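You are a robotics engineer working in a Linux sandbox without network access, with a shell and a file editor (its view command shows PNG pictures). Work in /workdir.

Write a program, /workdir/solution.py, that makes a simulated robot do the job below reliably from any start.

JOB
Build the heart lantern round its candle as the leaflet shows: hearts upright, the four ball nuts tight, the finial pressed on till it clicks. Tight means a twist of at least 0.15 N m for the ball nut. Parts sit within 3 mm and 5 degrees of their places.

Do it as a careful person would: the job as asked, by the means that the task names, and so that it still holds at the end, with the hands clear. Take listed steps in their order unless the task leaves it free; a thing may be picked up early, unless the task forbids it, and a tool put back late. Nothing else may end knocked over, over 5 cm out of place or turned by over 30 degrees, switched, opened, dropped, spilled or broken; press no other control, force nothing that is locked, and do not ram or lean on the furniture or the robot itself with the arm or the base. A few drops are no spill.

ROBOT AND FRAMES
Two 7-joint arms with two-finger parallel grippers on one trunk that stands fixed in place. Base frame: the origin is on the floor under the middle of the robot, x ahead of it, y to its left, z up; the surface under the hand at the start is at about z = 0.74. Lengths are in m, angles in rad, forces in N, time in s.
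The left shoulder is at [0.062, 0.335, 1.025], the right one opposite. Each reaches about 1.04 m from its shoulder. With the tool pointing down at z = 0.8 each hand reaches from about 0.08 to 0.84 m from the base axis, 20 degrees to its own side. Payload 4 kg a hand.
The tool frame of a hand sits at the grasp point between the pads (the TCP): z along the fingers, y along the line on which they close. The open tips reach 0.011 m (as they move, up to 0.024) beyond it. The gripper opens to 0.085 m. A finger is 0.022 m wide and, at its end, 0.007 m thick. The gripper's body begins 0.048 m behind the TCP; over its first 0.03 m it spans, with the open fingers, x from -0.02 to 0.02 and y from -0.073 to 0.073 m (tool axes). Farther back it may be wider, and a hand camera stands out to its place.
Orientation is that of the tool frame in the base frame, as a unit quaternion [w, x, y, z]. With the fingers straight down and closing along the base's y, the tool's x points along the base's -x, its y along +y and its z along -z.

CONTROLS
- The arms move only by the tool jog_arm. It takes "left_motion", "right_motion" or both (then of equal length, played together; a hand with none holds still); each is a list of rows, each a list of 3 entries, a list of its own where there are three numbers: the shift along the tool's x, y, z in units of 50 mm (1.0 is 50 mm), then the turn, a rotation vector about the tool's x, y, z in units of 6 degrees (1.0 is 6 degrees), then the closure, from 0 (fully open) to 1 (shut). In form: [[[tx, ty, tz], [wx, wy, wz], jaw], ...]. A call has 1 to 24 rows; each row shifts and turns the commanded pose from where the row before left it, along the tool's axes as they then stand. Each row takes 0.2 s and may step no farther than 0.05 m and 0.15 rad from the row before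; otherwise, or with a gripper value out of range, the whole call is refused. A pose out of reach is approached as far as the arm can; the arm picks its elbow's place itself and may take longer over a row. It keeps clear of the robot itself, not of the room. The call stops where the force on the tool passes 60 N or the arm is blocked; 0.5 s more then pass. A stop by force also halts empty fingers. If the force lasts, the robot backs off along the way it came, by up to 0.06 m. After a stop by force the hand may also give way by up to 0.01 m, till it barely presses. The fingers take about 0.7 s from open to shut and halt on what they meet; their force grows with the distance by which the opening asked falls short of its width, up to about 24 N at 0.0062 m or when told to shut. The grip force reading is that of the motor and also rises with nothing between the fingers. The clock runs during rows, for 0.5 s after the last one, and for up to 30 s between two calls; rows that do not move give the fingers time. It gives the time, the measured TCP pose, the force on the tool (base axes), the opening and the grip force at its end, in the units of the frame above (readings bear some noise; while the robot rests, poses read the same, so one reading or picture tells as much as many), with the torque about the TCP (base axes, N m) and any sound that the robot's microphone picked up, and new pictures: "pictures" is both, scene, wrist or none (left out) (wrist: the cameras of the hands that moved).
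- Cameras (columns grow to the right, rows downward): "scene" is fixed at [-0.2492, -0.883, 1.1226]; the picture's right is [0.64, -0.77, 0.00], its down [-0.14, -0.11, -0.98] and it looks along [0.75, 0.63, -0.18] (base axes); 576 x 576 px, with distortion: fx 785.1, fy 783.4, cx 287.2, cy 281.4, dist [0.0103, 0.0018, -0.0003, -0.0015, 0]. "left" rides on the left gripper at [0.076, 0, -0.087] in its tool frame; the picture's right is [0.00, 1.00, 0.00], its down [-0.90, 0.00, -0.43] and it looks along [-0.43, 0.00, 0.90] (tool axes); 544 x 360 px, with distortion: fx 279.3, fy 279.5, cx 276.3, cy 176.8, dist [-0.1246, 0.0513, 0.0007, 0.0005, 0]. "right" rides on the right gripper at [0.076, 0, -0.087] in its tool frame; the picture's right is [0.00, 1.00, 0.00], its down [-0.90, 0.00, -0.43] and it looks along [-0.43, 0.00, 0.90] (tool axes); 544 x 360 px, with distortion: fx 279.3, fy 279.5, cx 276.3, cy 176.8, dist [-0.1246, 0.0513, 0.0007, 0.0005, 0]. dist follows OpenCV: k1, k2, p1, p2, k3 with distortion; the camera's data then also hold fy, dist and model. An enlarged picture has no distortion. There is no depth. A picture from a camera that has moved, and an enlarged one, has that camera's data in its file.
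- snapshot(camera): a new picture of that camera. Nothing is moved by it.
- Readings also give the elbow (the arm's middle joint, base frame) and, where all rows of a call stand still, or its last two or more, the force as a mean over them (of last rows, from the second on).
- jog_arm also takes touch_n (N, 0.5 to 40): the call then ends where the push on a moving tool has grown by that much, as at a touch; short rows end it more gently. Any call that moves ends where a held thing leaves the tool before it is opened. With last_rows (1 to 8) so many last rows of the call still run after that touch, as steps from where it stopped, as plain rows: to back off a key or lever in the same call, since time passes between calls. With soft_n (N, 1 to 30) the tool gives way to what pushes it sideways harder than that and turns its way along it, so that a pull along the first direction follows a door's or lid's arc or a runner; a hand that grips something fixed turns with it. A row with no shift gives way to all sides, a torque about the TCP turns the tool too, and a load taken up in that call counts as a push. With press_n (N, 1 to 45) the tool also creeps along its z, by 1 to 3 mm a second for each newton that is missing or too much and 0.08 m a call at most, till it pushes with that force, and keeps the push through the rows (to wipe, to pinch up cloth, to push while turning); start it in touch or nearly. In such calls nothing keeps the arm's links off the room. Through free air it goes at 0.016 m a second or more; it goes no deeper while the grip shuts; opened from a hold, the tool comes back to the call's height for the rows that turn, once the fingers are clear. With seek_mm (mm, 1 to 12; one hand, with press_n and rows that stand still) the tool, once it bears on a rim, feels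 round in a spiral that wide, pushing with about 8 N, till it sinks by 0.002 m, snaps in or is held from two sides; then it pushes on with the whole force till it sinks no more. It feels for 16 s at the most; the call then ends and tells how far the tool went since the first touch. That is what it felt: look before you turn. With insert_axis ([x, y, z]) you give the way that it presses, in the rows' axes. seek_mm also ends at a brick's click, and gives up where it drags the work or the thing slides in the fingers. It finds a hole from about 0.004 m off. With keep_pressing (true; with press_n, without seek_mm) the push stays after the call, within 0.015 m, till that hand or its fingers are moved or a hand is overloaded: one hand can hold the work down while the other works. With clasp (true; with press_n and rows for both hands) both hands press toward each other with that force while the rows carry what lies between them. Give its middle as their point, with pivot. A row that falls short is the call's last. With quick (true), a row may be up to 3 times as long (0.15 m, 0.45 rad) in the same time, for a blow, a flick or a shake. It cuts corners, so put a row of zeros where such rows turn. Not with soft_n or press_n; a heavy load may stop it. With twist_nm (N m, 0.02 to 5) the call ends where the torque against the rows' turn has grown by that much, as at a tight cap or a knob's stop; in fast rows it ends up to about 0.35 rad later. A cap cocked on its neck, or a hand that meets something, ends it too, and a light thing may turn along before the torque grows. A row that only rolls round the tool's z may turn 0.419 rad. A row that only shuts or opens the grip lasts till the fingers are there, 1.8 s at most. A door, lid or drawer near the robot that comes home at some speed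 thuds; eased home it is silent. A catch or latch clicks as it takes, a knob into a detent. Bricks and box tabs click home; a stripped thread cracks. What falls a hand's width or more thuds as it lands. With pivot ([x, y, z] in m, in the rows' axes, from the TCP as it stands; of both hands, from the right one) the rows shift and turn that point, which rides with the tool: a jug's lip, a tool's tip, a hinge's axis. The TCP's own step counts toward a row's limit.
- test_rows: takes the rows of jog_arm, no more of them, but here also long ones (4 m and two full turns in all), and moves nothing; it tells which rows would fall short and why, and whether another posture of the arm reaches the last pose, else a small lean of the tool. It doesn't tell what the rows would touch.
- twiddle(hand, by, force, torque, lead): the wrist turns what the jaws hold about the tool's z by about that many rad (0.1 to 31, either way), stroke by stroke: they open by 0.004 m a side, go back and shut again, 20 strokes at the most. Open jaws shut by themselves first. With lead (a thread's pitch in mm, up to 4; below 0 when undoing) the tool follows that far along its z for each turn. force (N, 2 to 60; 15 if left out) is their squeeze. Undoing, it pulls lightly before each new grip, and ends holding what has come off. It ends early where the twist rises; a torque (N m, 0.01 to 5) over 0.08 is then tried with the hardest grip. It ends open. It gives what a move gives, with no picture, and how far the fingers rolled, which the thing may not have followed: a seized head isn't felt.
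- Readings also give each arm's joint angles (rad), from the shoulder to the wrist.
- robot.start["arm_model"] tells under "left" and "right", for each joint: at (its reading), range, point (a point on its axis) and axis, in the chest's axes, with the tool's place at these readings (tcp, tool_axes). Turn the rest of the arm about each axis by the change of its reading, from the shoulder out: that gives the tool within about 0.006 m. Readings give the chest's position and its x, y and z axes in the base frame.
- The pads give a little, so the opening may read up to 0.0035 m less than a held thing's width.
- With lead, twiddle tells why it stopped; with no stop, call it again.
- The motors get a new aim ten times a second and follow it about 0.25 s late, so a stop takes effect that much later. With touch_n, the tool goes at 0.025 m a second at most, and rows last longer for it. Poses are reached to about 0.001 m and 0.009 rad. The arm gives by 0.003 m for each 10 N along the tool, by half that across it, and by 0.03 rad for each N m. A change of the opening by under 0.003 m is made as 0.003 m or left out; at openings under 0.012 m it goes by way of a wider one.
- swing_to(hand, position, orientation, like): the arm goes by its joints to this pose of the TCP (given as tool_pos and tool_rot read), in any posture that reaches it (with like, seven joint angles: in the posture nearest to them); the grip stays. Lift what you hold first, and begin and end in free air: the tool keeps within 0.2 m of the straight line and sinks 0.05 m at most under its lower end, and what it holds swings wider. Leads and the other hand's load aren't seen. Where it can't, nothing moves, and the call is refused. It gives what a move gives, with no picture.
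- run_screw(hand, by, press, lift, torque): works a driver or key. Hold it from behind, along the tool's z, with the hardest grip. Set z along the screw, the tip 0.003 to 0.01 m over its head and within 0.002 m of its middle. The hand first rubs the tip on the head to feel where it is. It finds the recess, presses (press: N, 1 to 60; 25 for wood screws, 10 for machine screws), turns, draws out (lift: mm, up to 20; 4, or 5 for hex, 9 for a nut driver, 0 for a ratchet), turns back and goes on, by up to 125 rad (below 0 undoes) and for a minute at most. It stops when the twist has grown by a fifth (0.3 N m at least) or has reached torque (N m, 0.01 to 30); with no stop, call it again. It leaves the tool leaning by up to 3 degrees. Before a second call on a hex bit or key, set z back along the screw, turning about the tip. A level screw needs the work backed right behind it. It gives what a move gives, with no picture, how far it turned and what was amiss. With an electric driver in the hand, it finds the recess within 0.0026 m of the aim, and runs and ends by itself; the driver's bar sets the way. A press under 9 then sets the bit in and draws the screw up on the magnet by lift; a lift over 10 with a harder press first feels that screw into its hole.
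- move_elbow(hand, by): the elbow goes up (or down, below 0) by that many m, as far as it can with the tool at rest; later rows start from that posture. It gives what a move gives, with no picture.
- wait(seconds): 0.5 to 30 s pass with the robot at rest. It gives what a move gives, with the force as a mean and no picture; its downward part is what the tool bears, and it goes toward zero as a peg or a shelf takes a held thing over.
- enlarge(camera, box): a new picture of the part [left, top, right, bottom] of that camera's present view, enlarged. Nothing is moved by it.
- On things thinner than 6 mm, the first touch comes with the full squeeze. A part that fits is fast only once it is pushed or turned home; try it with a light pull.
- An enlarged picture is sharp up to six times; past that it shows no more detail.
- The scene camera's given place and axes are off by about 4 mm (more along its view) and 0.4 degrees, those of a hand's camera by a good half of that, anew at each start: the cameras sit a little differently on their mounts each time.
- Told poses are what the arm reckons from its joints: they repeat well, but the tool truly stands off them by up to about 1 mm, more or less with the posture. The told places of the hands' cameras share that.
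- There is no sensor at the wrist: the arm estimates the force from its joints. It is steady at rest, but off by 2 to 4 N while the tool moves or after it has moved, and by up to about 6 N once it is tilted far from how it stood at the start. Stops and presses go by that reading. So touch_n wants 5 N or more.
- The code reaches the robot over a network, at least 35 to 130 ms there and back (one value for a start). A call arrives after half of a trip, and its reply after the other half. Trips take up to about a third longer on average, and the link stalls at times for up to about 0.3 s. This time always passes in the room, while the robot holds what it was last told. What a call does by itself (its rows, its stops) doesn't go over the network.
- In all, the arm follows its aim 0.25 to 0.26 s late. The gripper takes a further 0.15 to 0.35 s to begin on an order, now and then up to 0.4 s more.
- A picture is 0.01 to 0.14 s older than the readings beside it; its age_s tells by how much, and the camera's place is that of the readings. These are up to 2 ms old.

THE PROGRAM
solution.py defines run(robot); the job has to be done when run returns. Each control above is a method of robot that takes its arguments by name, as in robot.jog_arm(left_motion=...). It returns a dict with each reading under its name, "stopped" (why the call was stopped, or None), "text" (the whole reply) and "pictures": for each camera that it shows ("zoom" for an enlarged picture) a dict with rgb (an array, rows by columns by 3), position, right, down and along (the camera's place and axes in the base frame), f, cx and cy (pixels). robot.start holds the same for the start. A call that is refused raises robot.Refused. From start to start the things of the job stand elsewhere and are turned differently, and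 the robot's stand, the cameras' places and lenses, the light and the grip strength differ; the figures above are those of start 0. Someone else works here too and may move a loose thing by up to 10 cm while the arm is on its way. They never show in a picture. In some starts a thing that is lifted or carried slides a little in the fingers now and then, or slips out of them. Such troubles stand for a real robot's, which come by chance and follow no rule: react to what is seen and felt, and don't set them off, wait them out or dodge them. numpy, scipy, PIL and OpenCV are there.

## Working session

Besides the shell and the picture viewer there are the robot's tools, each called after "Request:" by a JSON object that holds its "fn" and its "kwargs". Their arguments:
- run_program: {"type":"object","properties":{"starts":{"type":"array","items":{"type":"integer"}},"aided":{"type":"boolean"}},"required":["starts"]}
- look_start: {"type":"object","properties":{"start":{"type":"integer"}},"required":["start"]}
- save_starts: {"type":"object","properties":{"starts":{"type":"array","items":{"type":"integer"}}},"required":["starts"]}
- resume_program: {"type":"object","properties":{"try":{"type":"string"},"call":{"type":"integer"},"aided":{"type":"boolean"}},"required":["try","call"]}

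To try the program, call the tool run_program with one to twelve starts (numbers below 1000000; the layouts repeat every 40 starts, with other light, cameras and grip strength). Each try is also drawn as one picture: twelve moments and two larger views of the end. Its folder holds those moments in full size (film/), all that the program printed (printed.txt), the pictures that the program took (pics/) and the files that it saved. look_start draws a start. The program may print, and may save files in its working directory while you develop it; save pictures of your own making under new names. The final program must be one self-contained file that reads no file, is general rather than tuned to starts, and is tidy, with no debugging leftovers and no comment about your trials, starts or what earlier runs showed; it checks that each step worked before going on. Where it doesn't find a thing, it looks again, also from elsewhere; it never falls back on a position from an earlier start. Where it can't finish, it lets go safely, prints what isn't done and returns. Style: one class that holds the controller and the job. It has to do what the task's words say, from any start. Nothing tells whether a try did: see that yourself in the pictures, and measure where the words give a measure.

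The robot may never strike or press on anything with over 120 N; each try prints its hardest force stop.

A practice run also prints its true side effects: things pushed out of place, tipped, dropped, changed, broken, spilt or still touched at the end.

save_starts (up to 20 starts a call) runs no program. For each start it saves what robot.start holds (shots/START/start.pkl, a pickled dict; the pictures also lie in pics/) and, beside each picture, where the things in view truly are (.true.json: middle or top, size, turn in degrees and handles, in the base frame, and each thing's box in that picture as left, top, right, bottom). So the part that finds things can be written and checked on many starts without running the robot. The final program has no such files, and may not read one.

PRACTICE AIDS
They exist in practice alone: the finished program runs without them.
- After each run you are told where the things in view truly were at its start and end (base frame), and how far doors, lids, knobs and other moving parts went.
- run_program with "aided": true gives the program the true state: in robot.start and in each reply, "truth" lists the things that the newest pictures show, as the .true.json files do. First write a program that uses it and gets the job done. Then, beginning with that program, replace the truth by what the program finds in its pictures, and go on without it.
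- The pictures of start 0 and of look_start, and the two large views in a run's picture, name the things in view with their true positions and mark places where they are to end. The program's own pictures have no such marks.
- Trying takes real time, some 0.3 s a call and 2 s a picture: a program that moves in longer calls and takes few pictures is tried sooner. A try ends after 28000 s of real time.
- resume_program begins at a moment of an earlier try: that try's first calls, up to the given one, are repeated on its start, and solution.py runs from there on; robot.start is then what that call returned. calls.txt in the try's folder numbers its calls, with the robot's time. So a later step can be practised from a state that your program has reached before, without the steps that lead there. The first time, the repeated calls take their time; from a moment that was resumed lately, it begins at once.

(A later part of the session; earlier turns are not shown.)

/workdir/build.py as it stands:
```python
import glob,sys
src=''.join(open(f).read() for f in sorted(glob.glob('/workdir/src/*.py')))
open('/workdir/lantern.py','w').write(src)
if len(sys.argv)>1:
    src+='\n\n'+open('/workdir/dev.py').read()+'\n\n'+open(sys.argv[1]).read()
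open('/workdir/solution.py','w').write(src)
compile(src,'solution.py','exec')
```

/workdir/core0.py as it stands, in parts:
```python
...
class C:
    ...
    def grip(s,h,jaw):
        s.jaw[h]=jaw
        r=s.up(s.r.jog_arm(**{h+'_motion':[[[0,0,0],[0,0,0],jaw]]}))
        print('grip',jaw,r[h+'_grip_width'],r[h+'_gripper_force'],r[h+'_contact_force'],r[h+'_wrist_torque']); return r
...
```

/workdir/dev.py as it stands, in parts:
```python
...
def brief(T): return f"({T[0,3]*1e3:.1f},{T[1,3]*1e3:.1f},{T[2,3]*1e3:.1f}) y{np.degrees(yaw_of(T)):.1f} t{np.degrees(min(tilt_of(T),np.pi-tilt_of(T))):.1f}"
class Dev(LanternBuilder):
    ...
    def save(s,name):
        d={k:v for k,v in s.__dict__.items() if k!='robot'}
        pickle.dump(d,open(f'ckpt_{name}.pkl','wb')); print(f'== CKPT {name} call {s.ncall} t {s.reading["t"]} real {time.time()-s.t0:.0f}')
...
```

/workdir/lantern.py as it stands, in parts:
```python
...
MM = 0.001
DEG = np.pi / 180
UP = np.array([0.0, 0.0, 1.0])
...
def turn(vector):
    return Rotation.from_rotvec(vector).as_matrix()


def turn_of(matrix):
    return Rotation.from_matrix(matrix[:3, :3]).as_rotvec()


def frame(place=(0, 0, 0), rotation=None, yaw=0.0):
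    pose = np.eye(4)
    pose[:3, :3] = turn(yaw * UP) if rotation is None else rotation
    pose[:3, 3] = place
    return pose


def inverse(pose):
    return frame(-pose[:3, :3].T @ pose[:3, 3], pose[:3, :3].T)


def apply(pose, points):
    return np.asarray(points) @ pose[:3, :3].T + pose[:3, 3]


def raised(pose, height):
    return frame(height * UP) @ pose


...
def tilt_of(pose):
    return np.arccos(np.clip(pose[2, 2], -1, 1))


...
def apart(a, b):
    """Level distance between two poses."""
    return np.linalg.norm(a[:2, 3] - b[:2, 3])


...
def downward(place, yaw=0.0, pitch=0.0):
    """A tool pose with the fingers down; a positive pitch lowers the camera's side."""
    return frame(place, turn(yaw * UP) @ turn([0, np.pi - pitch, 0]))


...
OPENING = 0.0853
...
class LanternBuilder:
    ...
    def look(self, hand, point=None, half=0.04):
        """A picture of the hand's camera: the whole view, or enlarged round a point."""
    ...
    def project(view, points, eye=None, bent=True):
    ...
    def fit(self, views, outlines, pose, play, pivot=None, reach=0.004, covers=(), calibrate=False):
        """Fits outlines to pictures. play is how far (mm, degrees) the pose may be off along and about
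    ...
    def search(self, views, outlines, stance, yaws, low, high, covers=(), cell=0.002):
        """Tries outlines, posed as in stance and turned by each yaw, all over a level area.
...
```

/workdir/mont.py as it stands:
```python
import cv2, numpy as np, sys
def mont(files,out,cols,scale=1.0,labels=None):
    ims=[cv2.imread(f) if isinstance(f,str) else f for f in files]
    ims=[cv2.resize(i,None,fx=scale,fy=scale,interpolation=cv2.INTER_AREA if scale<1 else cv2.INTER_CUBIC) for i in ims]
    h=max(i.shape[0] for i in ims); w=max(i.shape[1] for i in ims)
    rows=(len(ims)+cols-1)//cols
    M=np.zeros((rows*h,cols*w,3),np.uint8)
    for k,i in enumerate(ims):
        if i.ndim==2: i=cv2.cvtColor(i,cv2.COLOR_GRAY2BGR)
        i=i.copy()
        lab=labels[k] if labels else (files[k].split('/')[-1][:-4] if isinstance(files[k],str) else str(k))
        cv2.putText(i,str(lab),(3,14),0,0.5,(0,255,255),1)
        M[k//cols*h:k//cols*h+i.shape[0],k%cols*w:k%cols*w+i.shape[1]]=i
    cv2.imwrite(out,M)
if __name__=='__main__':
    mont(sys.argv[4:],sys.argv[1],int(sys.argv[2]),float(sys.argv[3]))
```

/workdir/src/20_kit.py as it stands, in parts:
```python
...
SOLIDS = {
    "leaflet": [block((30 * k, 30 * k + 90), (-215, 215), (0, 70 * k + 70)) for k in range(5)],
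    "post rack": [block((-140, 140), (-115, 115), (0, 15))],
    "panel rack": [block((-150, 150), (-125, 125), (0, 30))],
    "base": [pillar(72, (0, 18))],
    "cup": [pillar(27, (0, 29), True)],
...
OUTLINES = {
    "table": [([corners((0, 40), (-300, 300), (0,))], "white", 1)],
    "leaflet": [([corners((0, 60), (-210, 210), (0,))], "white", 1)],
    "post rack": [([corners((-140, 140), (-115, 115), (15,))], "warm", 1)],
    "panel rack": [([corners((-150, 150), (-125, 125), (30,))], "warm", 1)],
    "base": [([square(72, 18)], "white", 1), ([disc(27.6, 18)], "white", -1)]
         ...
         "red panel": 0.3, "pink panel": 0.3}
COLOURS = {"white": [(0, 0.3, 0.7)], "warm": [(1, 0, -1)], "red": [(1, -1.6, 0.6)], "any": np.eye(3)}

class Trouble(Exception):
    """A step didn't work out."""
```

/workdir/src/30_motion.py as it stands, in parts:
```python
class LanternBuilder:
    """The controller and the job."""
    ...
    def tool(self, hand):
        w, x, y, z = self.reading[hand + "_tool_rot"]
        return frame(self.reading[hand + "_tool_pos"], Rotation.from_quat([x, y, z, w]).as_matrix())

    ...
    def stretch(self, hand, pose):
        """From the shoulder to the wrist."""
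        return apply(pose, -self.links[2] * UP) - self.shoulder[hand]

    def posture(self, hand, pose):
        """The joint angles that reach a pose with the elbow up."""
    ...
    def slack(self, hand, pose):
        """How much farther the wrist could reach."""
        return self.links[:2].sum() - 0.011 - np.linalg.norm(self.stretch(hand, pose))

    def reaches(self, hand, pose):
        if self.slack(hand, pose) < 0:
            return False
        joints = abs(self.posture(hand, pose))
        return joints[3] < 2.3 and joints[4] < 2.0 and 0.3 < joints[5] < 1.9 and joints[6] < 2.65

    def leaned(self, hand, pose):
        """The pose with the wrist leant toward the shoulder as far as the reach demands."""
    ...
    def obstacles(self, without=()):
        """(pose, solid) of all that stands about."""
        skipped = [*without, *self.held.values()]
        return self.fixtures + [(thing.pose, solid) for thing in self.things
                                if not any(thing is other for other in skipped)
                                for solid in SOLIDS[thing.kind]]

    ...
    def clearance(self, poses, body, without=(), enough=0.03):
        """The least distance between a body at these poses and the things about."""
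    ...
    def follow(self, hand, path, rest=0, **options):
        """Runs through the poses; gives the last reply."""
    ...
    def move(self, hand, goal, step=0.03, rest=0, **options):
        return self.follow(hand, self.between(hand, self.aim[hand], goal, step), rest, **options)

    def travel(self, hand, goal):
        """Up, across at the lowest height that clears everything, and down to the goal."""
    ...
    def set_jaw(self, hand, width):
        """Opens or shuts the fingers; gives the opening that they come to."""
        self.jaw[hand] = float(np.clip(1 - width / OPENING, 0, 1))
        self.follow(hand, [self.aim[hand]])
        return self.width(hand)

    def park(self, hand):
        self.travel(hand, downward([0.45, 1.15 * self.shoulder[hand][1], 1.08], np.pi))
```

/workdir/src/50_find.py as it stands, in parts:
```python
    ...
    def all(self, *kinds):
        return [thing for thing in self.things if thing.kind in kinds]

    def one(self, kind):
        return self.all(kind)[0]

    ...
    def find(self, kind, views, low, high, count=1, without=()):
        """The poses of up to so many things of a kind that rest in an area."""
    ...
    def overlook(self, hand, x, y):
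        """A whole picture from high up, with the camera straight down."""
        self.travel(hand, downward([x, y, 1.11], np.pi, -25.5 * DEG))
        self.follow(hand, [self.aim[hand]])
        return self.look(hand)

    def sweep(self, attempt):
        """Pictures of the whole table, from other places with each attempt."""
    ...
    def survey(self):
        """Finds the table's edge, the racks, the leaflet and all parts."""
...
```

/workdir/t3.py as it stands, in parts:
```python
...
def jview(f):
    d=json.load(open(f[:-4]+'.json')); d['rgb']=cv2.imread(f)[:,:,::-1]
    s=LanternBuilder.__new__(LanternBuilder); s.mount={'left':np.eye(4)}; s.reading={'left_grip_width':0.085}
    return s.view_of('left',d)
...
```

```bash
cd /workdir && cat > t4b.py <<'EOF'
from t3 import *
v=jview('start0/pics/000_scene.png')
def f(p):
    T=frame([0.863,-0.031,0.74],turn(p[0]*UP)@turn([0,p[1],0]))
    return (LanternBuilder.project(v,apply(T,[[0,.21,p[2]],[0,-.21,p[2]]]))-[[290,202],[471,213]]).ravel()
r=least_squares(f,[0,.3,.3]); print(r.x[:2]/DEG,r.x[2],r.fun)
EOF
python3 t4b.py
cat >> src/50_find.py <<'EOF'

    def spot(self, hand, thing, play=(3, 3, 0, 0, 0, 3), radius=0.014):
        """Looks closely at a thing where it is thought to be; tells whether it is there."""
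        outlines, first = OUTLINES[thing.kind], np.vstack(OUTLINES[thing.kind][0][0])
        size = np.ptp(first, axis=0).max() / 2
        view = self.look(hand, apply(thing.pose, first.mean(0)), 1.3 * size + radius)
        covers, place = self.obstacles([thing]), thing.pose[:2, 3]
        stance = frame([*-place, 0]) @ thing.pose
        yaws = np.arange(-6, 7) * (3 if thing.kind == "finial" else 1.5) * DEG if play[5] else [0]
        cell = np.clip(size / 22, 0.4 * MM, 1.2 * MM)
        places, scores, best = self.search([view], outlines[:1], stance, yaws, place - radius, place + radius,
                                           covers, cell)
        peak = np.unravel_index(scores.argmax(), scores.shape)
        pose = frame([*places[peak], 0], yaw=best[peak]) @ stance
        pose, share = self.fit([view], outlines, pose, play, reach=2.5 * cell, covers=covers)
        if share < 0.45 or scores[peak] < 0.25:
            return False
        thing.pose, thing.view = pose, view
        return True

    def recover(self, hand, thing):
        """Looks for a loose thing that isn't where it was: first round about, then all over the table."""
        place = thing.pose[:2, 3]
        for attempt in range(4):
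            if attempt == 0:
                views = [self.overlook(hand, np.clip(place[0] - 0.07, 0.45, 0.6), np.clip(place[1] + y, -0.4, 0.44))
                         for y in (-0.05, 0.05)]
                poses = self.find(thing.kind, views, place - 0.14, place + 0.14, without=[thing])
            else:
                poses = self.find(thing.kind, self.sweep(attempt - 1), (self.front, -0.55), (0.9, 0.65),
                                  without=[thing])
                self.park("left" if hand == "right" else "right")
            if poses:
                thing.pose = poses[0]
                return
        raise Trouble(f"the {thing.kind} wasn't found again")

    def calibrate(self, hand):
        """Finds how the camera sits on the hand, from views of the base from several sides."""
        base, views = self.one("base"), []
        for yaw, pitch, shift in ((180, -25, (0.07, 0.03)), (100, 0, (0.02, 0.04)), (180, 0, (0.03, -0.04)),
                                  (260, 0, (0.02, -0.04))):
            pose = downward(base.pose[:3, 3] + 0.2 * UP, yaw * DEG, pitch * DEG) @ frame([-shift[0], shift[1], 0])
            while self.slack(hand, pose) < 0:
                pose[:2, 3] -= 0.02 * self.stretch(hand, pose)[:2]
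            self.travel(hand, pose)
            self.follow(hand, [pose])
            views.append(self.look(hand, base.pose[:3, 3], 0.11))
        base.pose, share = self.fit(views, OUTLINES["base"], base.pose, (5, 5, 0, 0, 0, 3), reach=0.007,
                                    covers=self.obstacles([base]), calibrate=True)
        return share > 0.6
EOF
cat > src/60_handle.py <<'EOF'

    # ------------------------------------------------------------ taking and putting

    def holds(self, thing):
        """The opening to come with, the width held, and the tool poses (in the thing's frame) to choose from."""
        quarters, round_about = np.arange(4) * np.pi / 2, np.arange(24) * np.pi / 12
        if thing.kind == "base":
            return 0.066, 0.045, [frame(yaw=side) @ downward([0, 0.0465, 0.025], yaw)
                                  for side in quarters for yaw in (0, np.pi)]
        if thing.kind.endswith("panel"):
            return 0.022, 0.004, [downward([0, 0, 0.115], yaw) @ frame(rotation=turn([lean * DEG, 0, 0]))
                                  for yaw in (0, np.pi) for lean in range(-5, 6)]
        opening, width, height, yaws, leans = {
            "cup": (0.072, 0.054, 0.037, round_about, (0, -6, -12)),
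            "candle": (0.058, 0.04, 0.066, round_about, (0, -6, -12, -18)),
            "post": (0.034, 0.018, 0.14, quarters, (0, -3, -6, -9)),
            "roof": (0.058, 0.039, 0.038, quarters, (0,)),
            "nut": (0.04, 0.024, 0.019, round_about, (0, -6, -12, -18, -24, -30)),
        }[thing.kind]
        return opening, width, [downward([0, 0, height], yaw, lean * DEG) for yaw in yaws for lean in leans]

    def plan(self, hand, thing, goals, holds=None):
        """The best way to take a thing so that it can be put at one of the goals: (merit, hold, goal)."""
        opening, _, usual = self.holds(thing)
        body, best = self.body(opening), (-np.inf, None, None)
        for hold in usual if holds is None else holds:
            pose = thing.pose @ hold
            if not all(self.reaches(hand, raised(pose, height)) for height in (0, LIFTS.get(thing.kind, 0.012))):
                continue
            ends = [(abs(self.posture(hand, goal @ hold)[6]), k) for k, goal in enumerate(goals)
                    if self.reaches(hand, raised(goal @ hold, 0.02))]
            if not ends:
                continue
            wrist, k = min(ends)
            merit = -0.02 * (wrist + abs(self.posture(hand, pose)[6])) - 2 * (np.pi - tilt_of(pose))
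            if merit < best[0]:
                continue
            room = min(self.clearance([raised(end, height) for height in (0.005, 0.03, 0.06)], body, [thing], 0.008)
                       for end in (pose, goals[k] @ hold))
            merit -= 60 * (0.008 - room) + 5 * (room < 0.001)
            if merit > best[0]:
                best = (merit, hold, goals[k])
        return best

    def settle(self, hand, pose):
        self.travel(hand, pose)
        self.follow(hand, [self.aim[hand]])

    def feel(self, hand, goal, force=8.0):
        """Moves straight toward the goal till something is touched; gives the distance left."""
        self.move(hand, goal, step=0.005, touch_n=force)
        return np.linalg.norm(self.tool(hand)[:3, 3] - goal[:3, 3])

    def grasp(self, hand, thing, goals, holds=None):
        """Finds the thing, comes down on it and shuts the fingers; gives the goal that suits the grip."""
        opening, width, _ = self.holds(thing)
        for _ in range(6):
            merit, hold, goal = self.plan(hand, thing, goals, holds)
            if merit < -5:
                raise Trouble(f"there is no room or reach to take the {thing.kind}")
            self.jaw[hand] = 1 - opening / OPENING
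            top = max(solid[0][2] + solid[1][2] for solid in SOLIDS[thing.kind])
            self.settle(hand, raised(thing.pose @ hold, max(top - hold[2, 3] + 0.035, 0.06)))
            before = thing.pose
            if not self.spot(hand, thing, PLAY.get(thing.kind, (3, 3, 0, 0, 0, 3))):
                if thing.kind not in FIXED:
                    self.recover(hand, thing)
                continue
            if apart(before, thing.pose) > 0.008:
                continue
            pose = thing.pose @ hold
            self.move(hand, self.leaned(hand, raised(pose, max(top - hold[2, 3] + 0.028, 0.025))), step=0.02)
            if self.feel(hand, pose) < 0.003 and abs(self.set_jaw(hand, 0) - width + 0.0015) < 0.003:
                thing.grip, self.held[hand] = inverse(self.tool(hand)) @ thing.pose, thing
                return goal
            self.release(hand, opening)
        raise Trouble(f"the {thing.kind} couldn't be taken")

    def release(self, hand, opening, rise=0.05):
        self.set_jaw(hand, opening)
        self.held[hand] = None
        self.follow(hand, [self.leaned(hand, raised(self.aim[hand], height))
                           for height in np.linspace(0, rise, 5)[1:]])
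EOF
python3 - <<'EOF'
s=open('/workdir/src/20_kit.py').read()
s=s.replace('COLOURS =','''FIXED = ("post", "red panel", "pink panel")
PLAY = {"cup": (3, 3, 0, 0, 0, 0), "candle": (3, 3, 0, 0, 0, 0), "nut": (3, 3, 0, 0, 0, 0)}
LIFTS = {"post": 0.016, "red panel": 0.03, "pink panel": 0.03}
COLOURS =''')
open('/workdir/src/20_kit.py','w').write(s)
EOF
cat > x_a.py <<'EOF'
def run(robot):
    s=Dev(robot); s.verbose=False
    s.survey(); s.verbose=True
    print(s.calibrate('left'),brief(s.mount['left']),turn_of(s.mount['left'])/DEG)
    s.park('left'); s.verbose=False
    print(s.calibrate('right'),brief(s.mount['right']),turn_of(s.mount['right'])/DEG, brief(s.one('base').pose))
    s.park('right'); s.save('cal')
    for h,kinds in(('left',('cup','candle','post','nut')),('right',('red panel','pink panel','roof'))):
        for th in s.all(*kinds):
            m,hold,goal=s.plan(h,th,[th.pose])
            print(th.kind,brief(th.pose),'merit %.2f'%m, hold is not None and brief(th.pose@hold))
            if hold is None: continue
            s.verbose=False
            op=s.holds(th)[0]; s.jaw[h]=1-op/OPENING
            top = max(solid[0][2] + solid[1][2] for solid in SOLIDS[th.kind])
            s.settle(h,raised(th.pose@hold,max(top-hold[2,3]+.035,.06))); s.verbose=True
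            print('   ',s.spot(h,th,PLAY.get(th.kind,(3,3,0,0,0,3))))
        s.verbose=False; s.park(h)
EOF
python3 build.py x_a.py
```

```text
[-0.83634909 31.12306355] 0.2995149183346157 [-0.07413653 -0.50631856  0.09521015  0.42851885]
```

Request:
{"fn": "run_program", "kwargs": {"starts": [9]}}

```text
start 9: the program ran to its end; ended at 195 s after 123 calls; force stops 0; side effects: none; picture: runs/009_start9/film.png
truly, at the start (base frame, m): lantern base middle [0.551, -0.117, 0.749], turned 104.0 degrees; corner post middle [0.645, 0.287, 0.821], turned -90.0 degrees; red heart panel middle [0.691, -0.359, 0.807], turned -91.0 degrees; corner post middle [0.645, 0.229, 0.821], turned -90.0 degrees; pink heart panel middle [0.688, -0.487, 0.807], turned -91.0 degrees; corner post middle [0.645, 0.171, 0.821], turned -90.0 degrees; red heart panel middle [0.633, -0.486, 0.807], turned -91.0 degrees; corner post middle [0.645, 0.113, 0.821], turned -90.0 degrees; pink heart panel middle [0.636, -0.358, 0.807], turned -91.0 degrees; gold candle cup middle [0.55, 0.2, 0.769], turned -90.0 degrees; battery pillar candle middle [0.429, 0.033, 0.784], turned 157.0 degrees; lantern roof middle [0.502, -0.419, 0.787], turned -91.0 degrees; ball nut middle [0.727, 0.12, 0.751], turned 64.0 degrees; ball nut middle [0.579, 0.346, 0.751], turned -128.0 degrees; ball nut middle [0.671, 0.059, 0.751], turned -44.0 degrees; ball nut middle [0.386, 0.179, 0.751], turned 60.0 degrees
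truly, at the end (base frame, m): lantern base middle [0.551, -0.117, 0.749], turned 104.0 degrees; corner post middle [0.645, 0.287, 0.821], turned -90.0 degrees; red heart panel middle [0.691, -0.359, 0.807], turned -91.0 degrees; corner post middle [0.645, 0.229, 0.821], turned -90.0 degrees; pink heart panel middle [0.688, -0.487, 0.807], turned -91.0 degrees; corner post middle [0.645, 0.171, 0.821], turned -90.0 degrees; red heart panel middle [0.633, -0.486, 0.807], turned -91.0 degrees; corner post middle [0.645, 0.113, 0.821], turned -90.0 degrees; pink heart panel middle [0.636, -0.358, 0.807], turned -91.0 degrees; gold candle cup middle [0.55, 0.2, 0.769], turned -90.0 degrees; battery pillar candle middle [0.429, 0.033, 0.784], turned 157.0 degrees; lantern roof middle [0.502, -0.419, 0.787], turned -91.0 degrees; ball nut middle [0.727, 0.12, 0.751], turned 64.0 degrees; ball nut middle [0.579, 0.346, 0.751], turned -128.0 degrees; ball nut middle [0.671, 0.059, 0.751], turned -44.0 degrees; ball nut middle [0.386, 0.179, 0.751], turned 60.0 degrees
, -0.6, -0.5] Mz 0.0 w34.3 q-0.1,1.3 {'by': 0.2}  {'left hand out of reach, approached as far as the arm can': 'row 1'}
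  fit4 spot #65 (645.0,171.5,743.0) y89.7 t0.0 d [-0.   0.3  0. ] q0.88
    True
post (648.0,226.0,743.0) y90.0 t0.0 merit -0.06 (648.0,226.0,883.0) y-90.0 t0.0
  fit5 spot #68 (645.1,229.5,743.0) y89.5 t0.0 d [ 0.  -0.1  0. ] q0.93
    True
post (648.0,284.0,743.0) y90.0 t0.0 merit -0.06 (648.0,284.0,883.0) y-90.0 t0.0
  fit6 spot #71 (645.0,287.4,743.0) y89.8 t0.0 d [-0.  -0.2  0. ] q0.94
    True
cup (551.1,197.8,755.0) y0.0 t0.0 merit -0.02 (551.1,197.8,792.0) y-45.0 t0.0
  fit7 spot #75 (550.4,199.5,755.0) y0.0 t0.0 d [0.1 0.1 0. ] q0.76
    True
candle (432.0,29.0,740.0) y0.0 t0.0 merit -0.00 (432.0,29.0,806.0) y-45.0 t0.0
  fit8 spot #79 (429.5,31.7,740.0) y0.0 t0.0 d [-0.3  0.3  0. ] q0.89
    True
nut (580.0,343.0,749.0) y0.0 t0.0 merit -0.05 (580.0,343.0,768.0) y75.0 t0.0
  #82 t130 l move_elbow (580.3,342.3,906.5) y75.0 t0.1 F [0.4, -1.2, -0.9] Mz -0.2 w40.5 q0.2,-1.2 {'by': 0.2}  {'left hand out of reach, approached as far as the arm can': 'row 1'}
  fit9 spot #85 (578.9,345.4,749.0) y0.0 t0.0 d [0.3 0.6 0. ] q0.98
    True
nut (728.0,117.0,749.0) y0.0 t0.0 merit -0.02 (728.0,117.0,768.0) y-45.0 t0.0
  fit10 spot #90 (727.3,120.7,749.0) y0.0 t0.0 d [ 0.2 -0.3  0. ] q1.00
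    True
nut (670.0,57.0,749.0) y0.0 t0.0 merit -0.19 (670.0,57.0,768.0) y-105.0 t0.0
  fit11 spot #95 (671.2,59.4,749.0) y0.0 t0.0 d [-0.  -0.5  0. ] q1.00
    True
nut (388.0,177.0,749.0) y0.0 t0.0 merit -0.02 (388.0,177.0,768.0) y-0.0 t0.0
  fit12 spot #100 (385.7,178.7,749.0) y0.0 t0.0 d [ 0.8 -0.   0. ] q0.92
    True
red panel (635.2,-483.3,743.0) y-92.0 t0.0 merit -0.05 (635.2,-483.3,858.0) y-92.0 t0.0
  fit13 spot #106 (633.3,-485.2,743.0) y-91.2 t0.0 d [0.  1.3 0. ] q0.98
    True
pink panel (639.7,-355.4,743.0) y-92.0 t0.0 merit -0.06 (639.7,-355.4,858.0) y88.0 t0.0
  fit14 spot #110 (635.7,-357.6,743.0) y-91.3 t0.0 d [ 0.4 -1.4  0. ] q0.89
    True
red panel (694.7,-357.3,743.0) y-92.0 t0.0 merit -0.06 (694.7,-357.3,858.0) y88.0 t0.0
  fit15 spot #113 (690.7,-358.9,743.0) y-91.2 t0.0 d [-0.8  0.4  0. ] q0.82
    True
pink panel (690.2,-485.2,743.0) y-92.0 t0.0 merit -0.05 (690.2,-485.2,858.0) y-92.0 t0.0
  fit16 spot #117 (688.2,-486.3,743.0) y-91.3 t0.0 d [-0.   0.9  0. ] q0.99
    True
roof (505.1,-416.7,770.0) y0.0 t0.0 merit -0.01 (505.1,-416.7,808.0) y-0.0 t0.0
  fit17 spot #121 (502.8,-418.5,770.0) y-1.2 t0.0 d [-0.3  0.2  0. ] q1.00
    True
```

```bash
cd /workdir && head -32 runs/009_start9/printed.txt | cut -c1-200; grep -c move_elbow runs/009_start9/calls.txt; python3 mont.py v/a.png 3 0.62 runs/009_start9/fit0{03,06,07,08,11,13,15,16,17}*.jpg
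```

```text
  #2 t4 l move_elbow (508.2,190.4,1080.0) y-179.9 t0.1 F [0.1, -1.0, -0.3] Mz -0.08 w85.1 q-0.3,2.7 {'by': 0.2}  {'left hand out of reach, approached as far as the arm can': 'row 1'}
  #25 t46 l  (489.4,-148.1,1109.5) y-0.1 t25.0 F [0.2, -1.4, 0.3] Mz -0.04 w85.1 q0.1,-1.0   
  #26 t48 l  (490.8,-148.2,910.7) y-0.0 t25.0 F [1.3, -1.5, 2.0] Mz -0.12 w85.1 q0.1,-1.2   
  #27 t49 l  (490.8,-148.0,911.1) y-0.2 t24.8 F [1.2, -1.4, 2.0] Mz -0.13 w85.1 q0.1,-1.2   
  #29 t50 l  (491.1,-147.1,940.5) y-0.2 t24.8 F [0.5, -1.0, -0.2] Mz -0.03 w85.1 q0.1,-1.1   
  #30 t54 l  (511.1,-104.4,939.4) y-79.9 t0.3 F [-0.2, 0.0, -0.4] Mz -0.19 w85.1 q-0.4,0.5   
  #31 t54 l  (511.4,-104.7,939.8) y-79.7 t0.3 F [-0.1, -0.2, -0.5] Mz -0.18 w85.1 q-0.4,0.5   
  #33 t57 l  (524.2,-77.9,940.2) y0.0 t0.1 F [0.3, -1.2, -1.6] Mz 0.02 w85.1 q-0.1,-0.7   
  #34 t58 l  (524.4,-77.7,940.3) y-0.1 t0.1 F [0.3, -1.1, -1.6] Mz 0.02 w85.1 q-0.1,-0.7   
  #36 t61 l  (510.8,-130.4,939.6) y80.3 t0.1 F [-0.6, 0.5, -2.0] Mz -0.07 w85.1 q0.2,-2.1   
  #37 t62 l  (510.8,-130.4,940.1) y80.1 t0.1 F [-0.1, -0.5, -1.1] Mz -0.04 w85.1 q0.2,-2.1   
  fit1 calibrate #38 (551.4,-116.4,740.0) y13.9 t0.0 d [-2.6  0.6  0. ] q0.99
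True (-0.2,2.0,-4.5) y0.2 t0.3 [-0.12289342 -0.25216405  0.23936299]
  #39 t64 l  (511.7,-129.6,1078.9) y80.0 t4.8 F [-1.3, -0.4, -1.3] Mz -0.05 w85.1 q0.2,-2.1   
  #40 t68 l  (449.2,384.4,1081.0) y-0.3 t0.1 F [-0.9, -2.5, -1.5] Mz -0.17 w85.1 q-0.2,0.1   
  #53 t90 r move_elbow (508.2,-128.8,940.3) y80.0 t0.3 F [-0.8, -0.3, -0.4] Mz 0.05 w85.1 q-0.2,0.9 {'by': 0.2}  {'right hand out of reach, approached as far as the arm can': 'row 1'}
True (0.1,0.6,-8.3) y0.2 t0.1 [-0.06460633 -0.02592783  0.22838482] (551.0,-116.3,740.0) y14.1 t0.0
== CKPT cal call 57 t 97.6 real 138
post (648.0,110.0,743.0) y90.0 t0.0 merit -0.05 (648.0,110.0,883.0) y-90.0 t0.0
  fit3 spot #61 (645.2,113.7,743.0) y89.6 t0.0 d [-0.3 -0.3  0. ] q0.88
    True
post (648.0,168.0,743.0) y90.0 t0.0 merit -0.05 (648.0,168.0,883.0) y-90.0 t0.0
  #63 t108 l move_elbow (648.1,167.3,943.3) y-90.2 t0.1 F [-0.9, -0.6, -0.5] Mz 0.0 w34.3 q-0.1,1.3 {'by': 0.2}  {'left hand out of reach, approached as far as the arm can': 'row 1'}
  fit4 spot #65 (645.0,171.5,743.0) y89.7 t0.0 d [-0.   0.3  0. ] q0.88
    True
post (648.0,226.0,743.0) y90.0 t0.0 merit -0.06 (648.0,226.0,883.0) y-90.0 t0.0
  fit5 spot #68 (645.1,229.5,743.0) y89.5 t0.0 d [ 0.  -0.1  0. ] q0.93
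    True
post (648.0,284.0,743.0) y90.0 t0.0 merit -0.06 (648.0,284.0,883.0) y-90.0 t0.0
  fit6 spot #71 (645.0,287.4,743.0) y89.8 t0.0 d [-0.  -0.2  0. ] q0.94
    True
cup (551.1,197.8,755.0) y0.0 t0.0 merit -0.02 (551.1,197.8,792.0) y-45.0 t0.0
4
```

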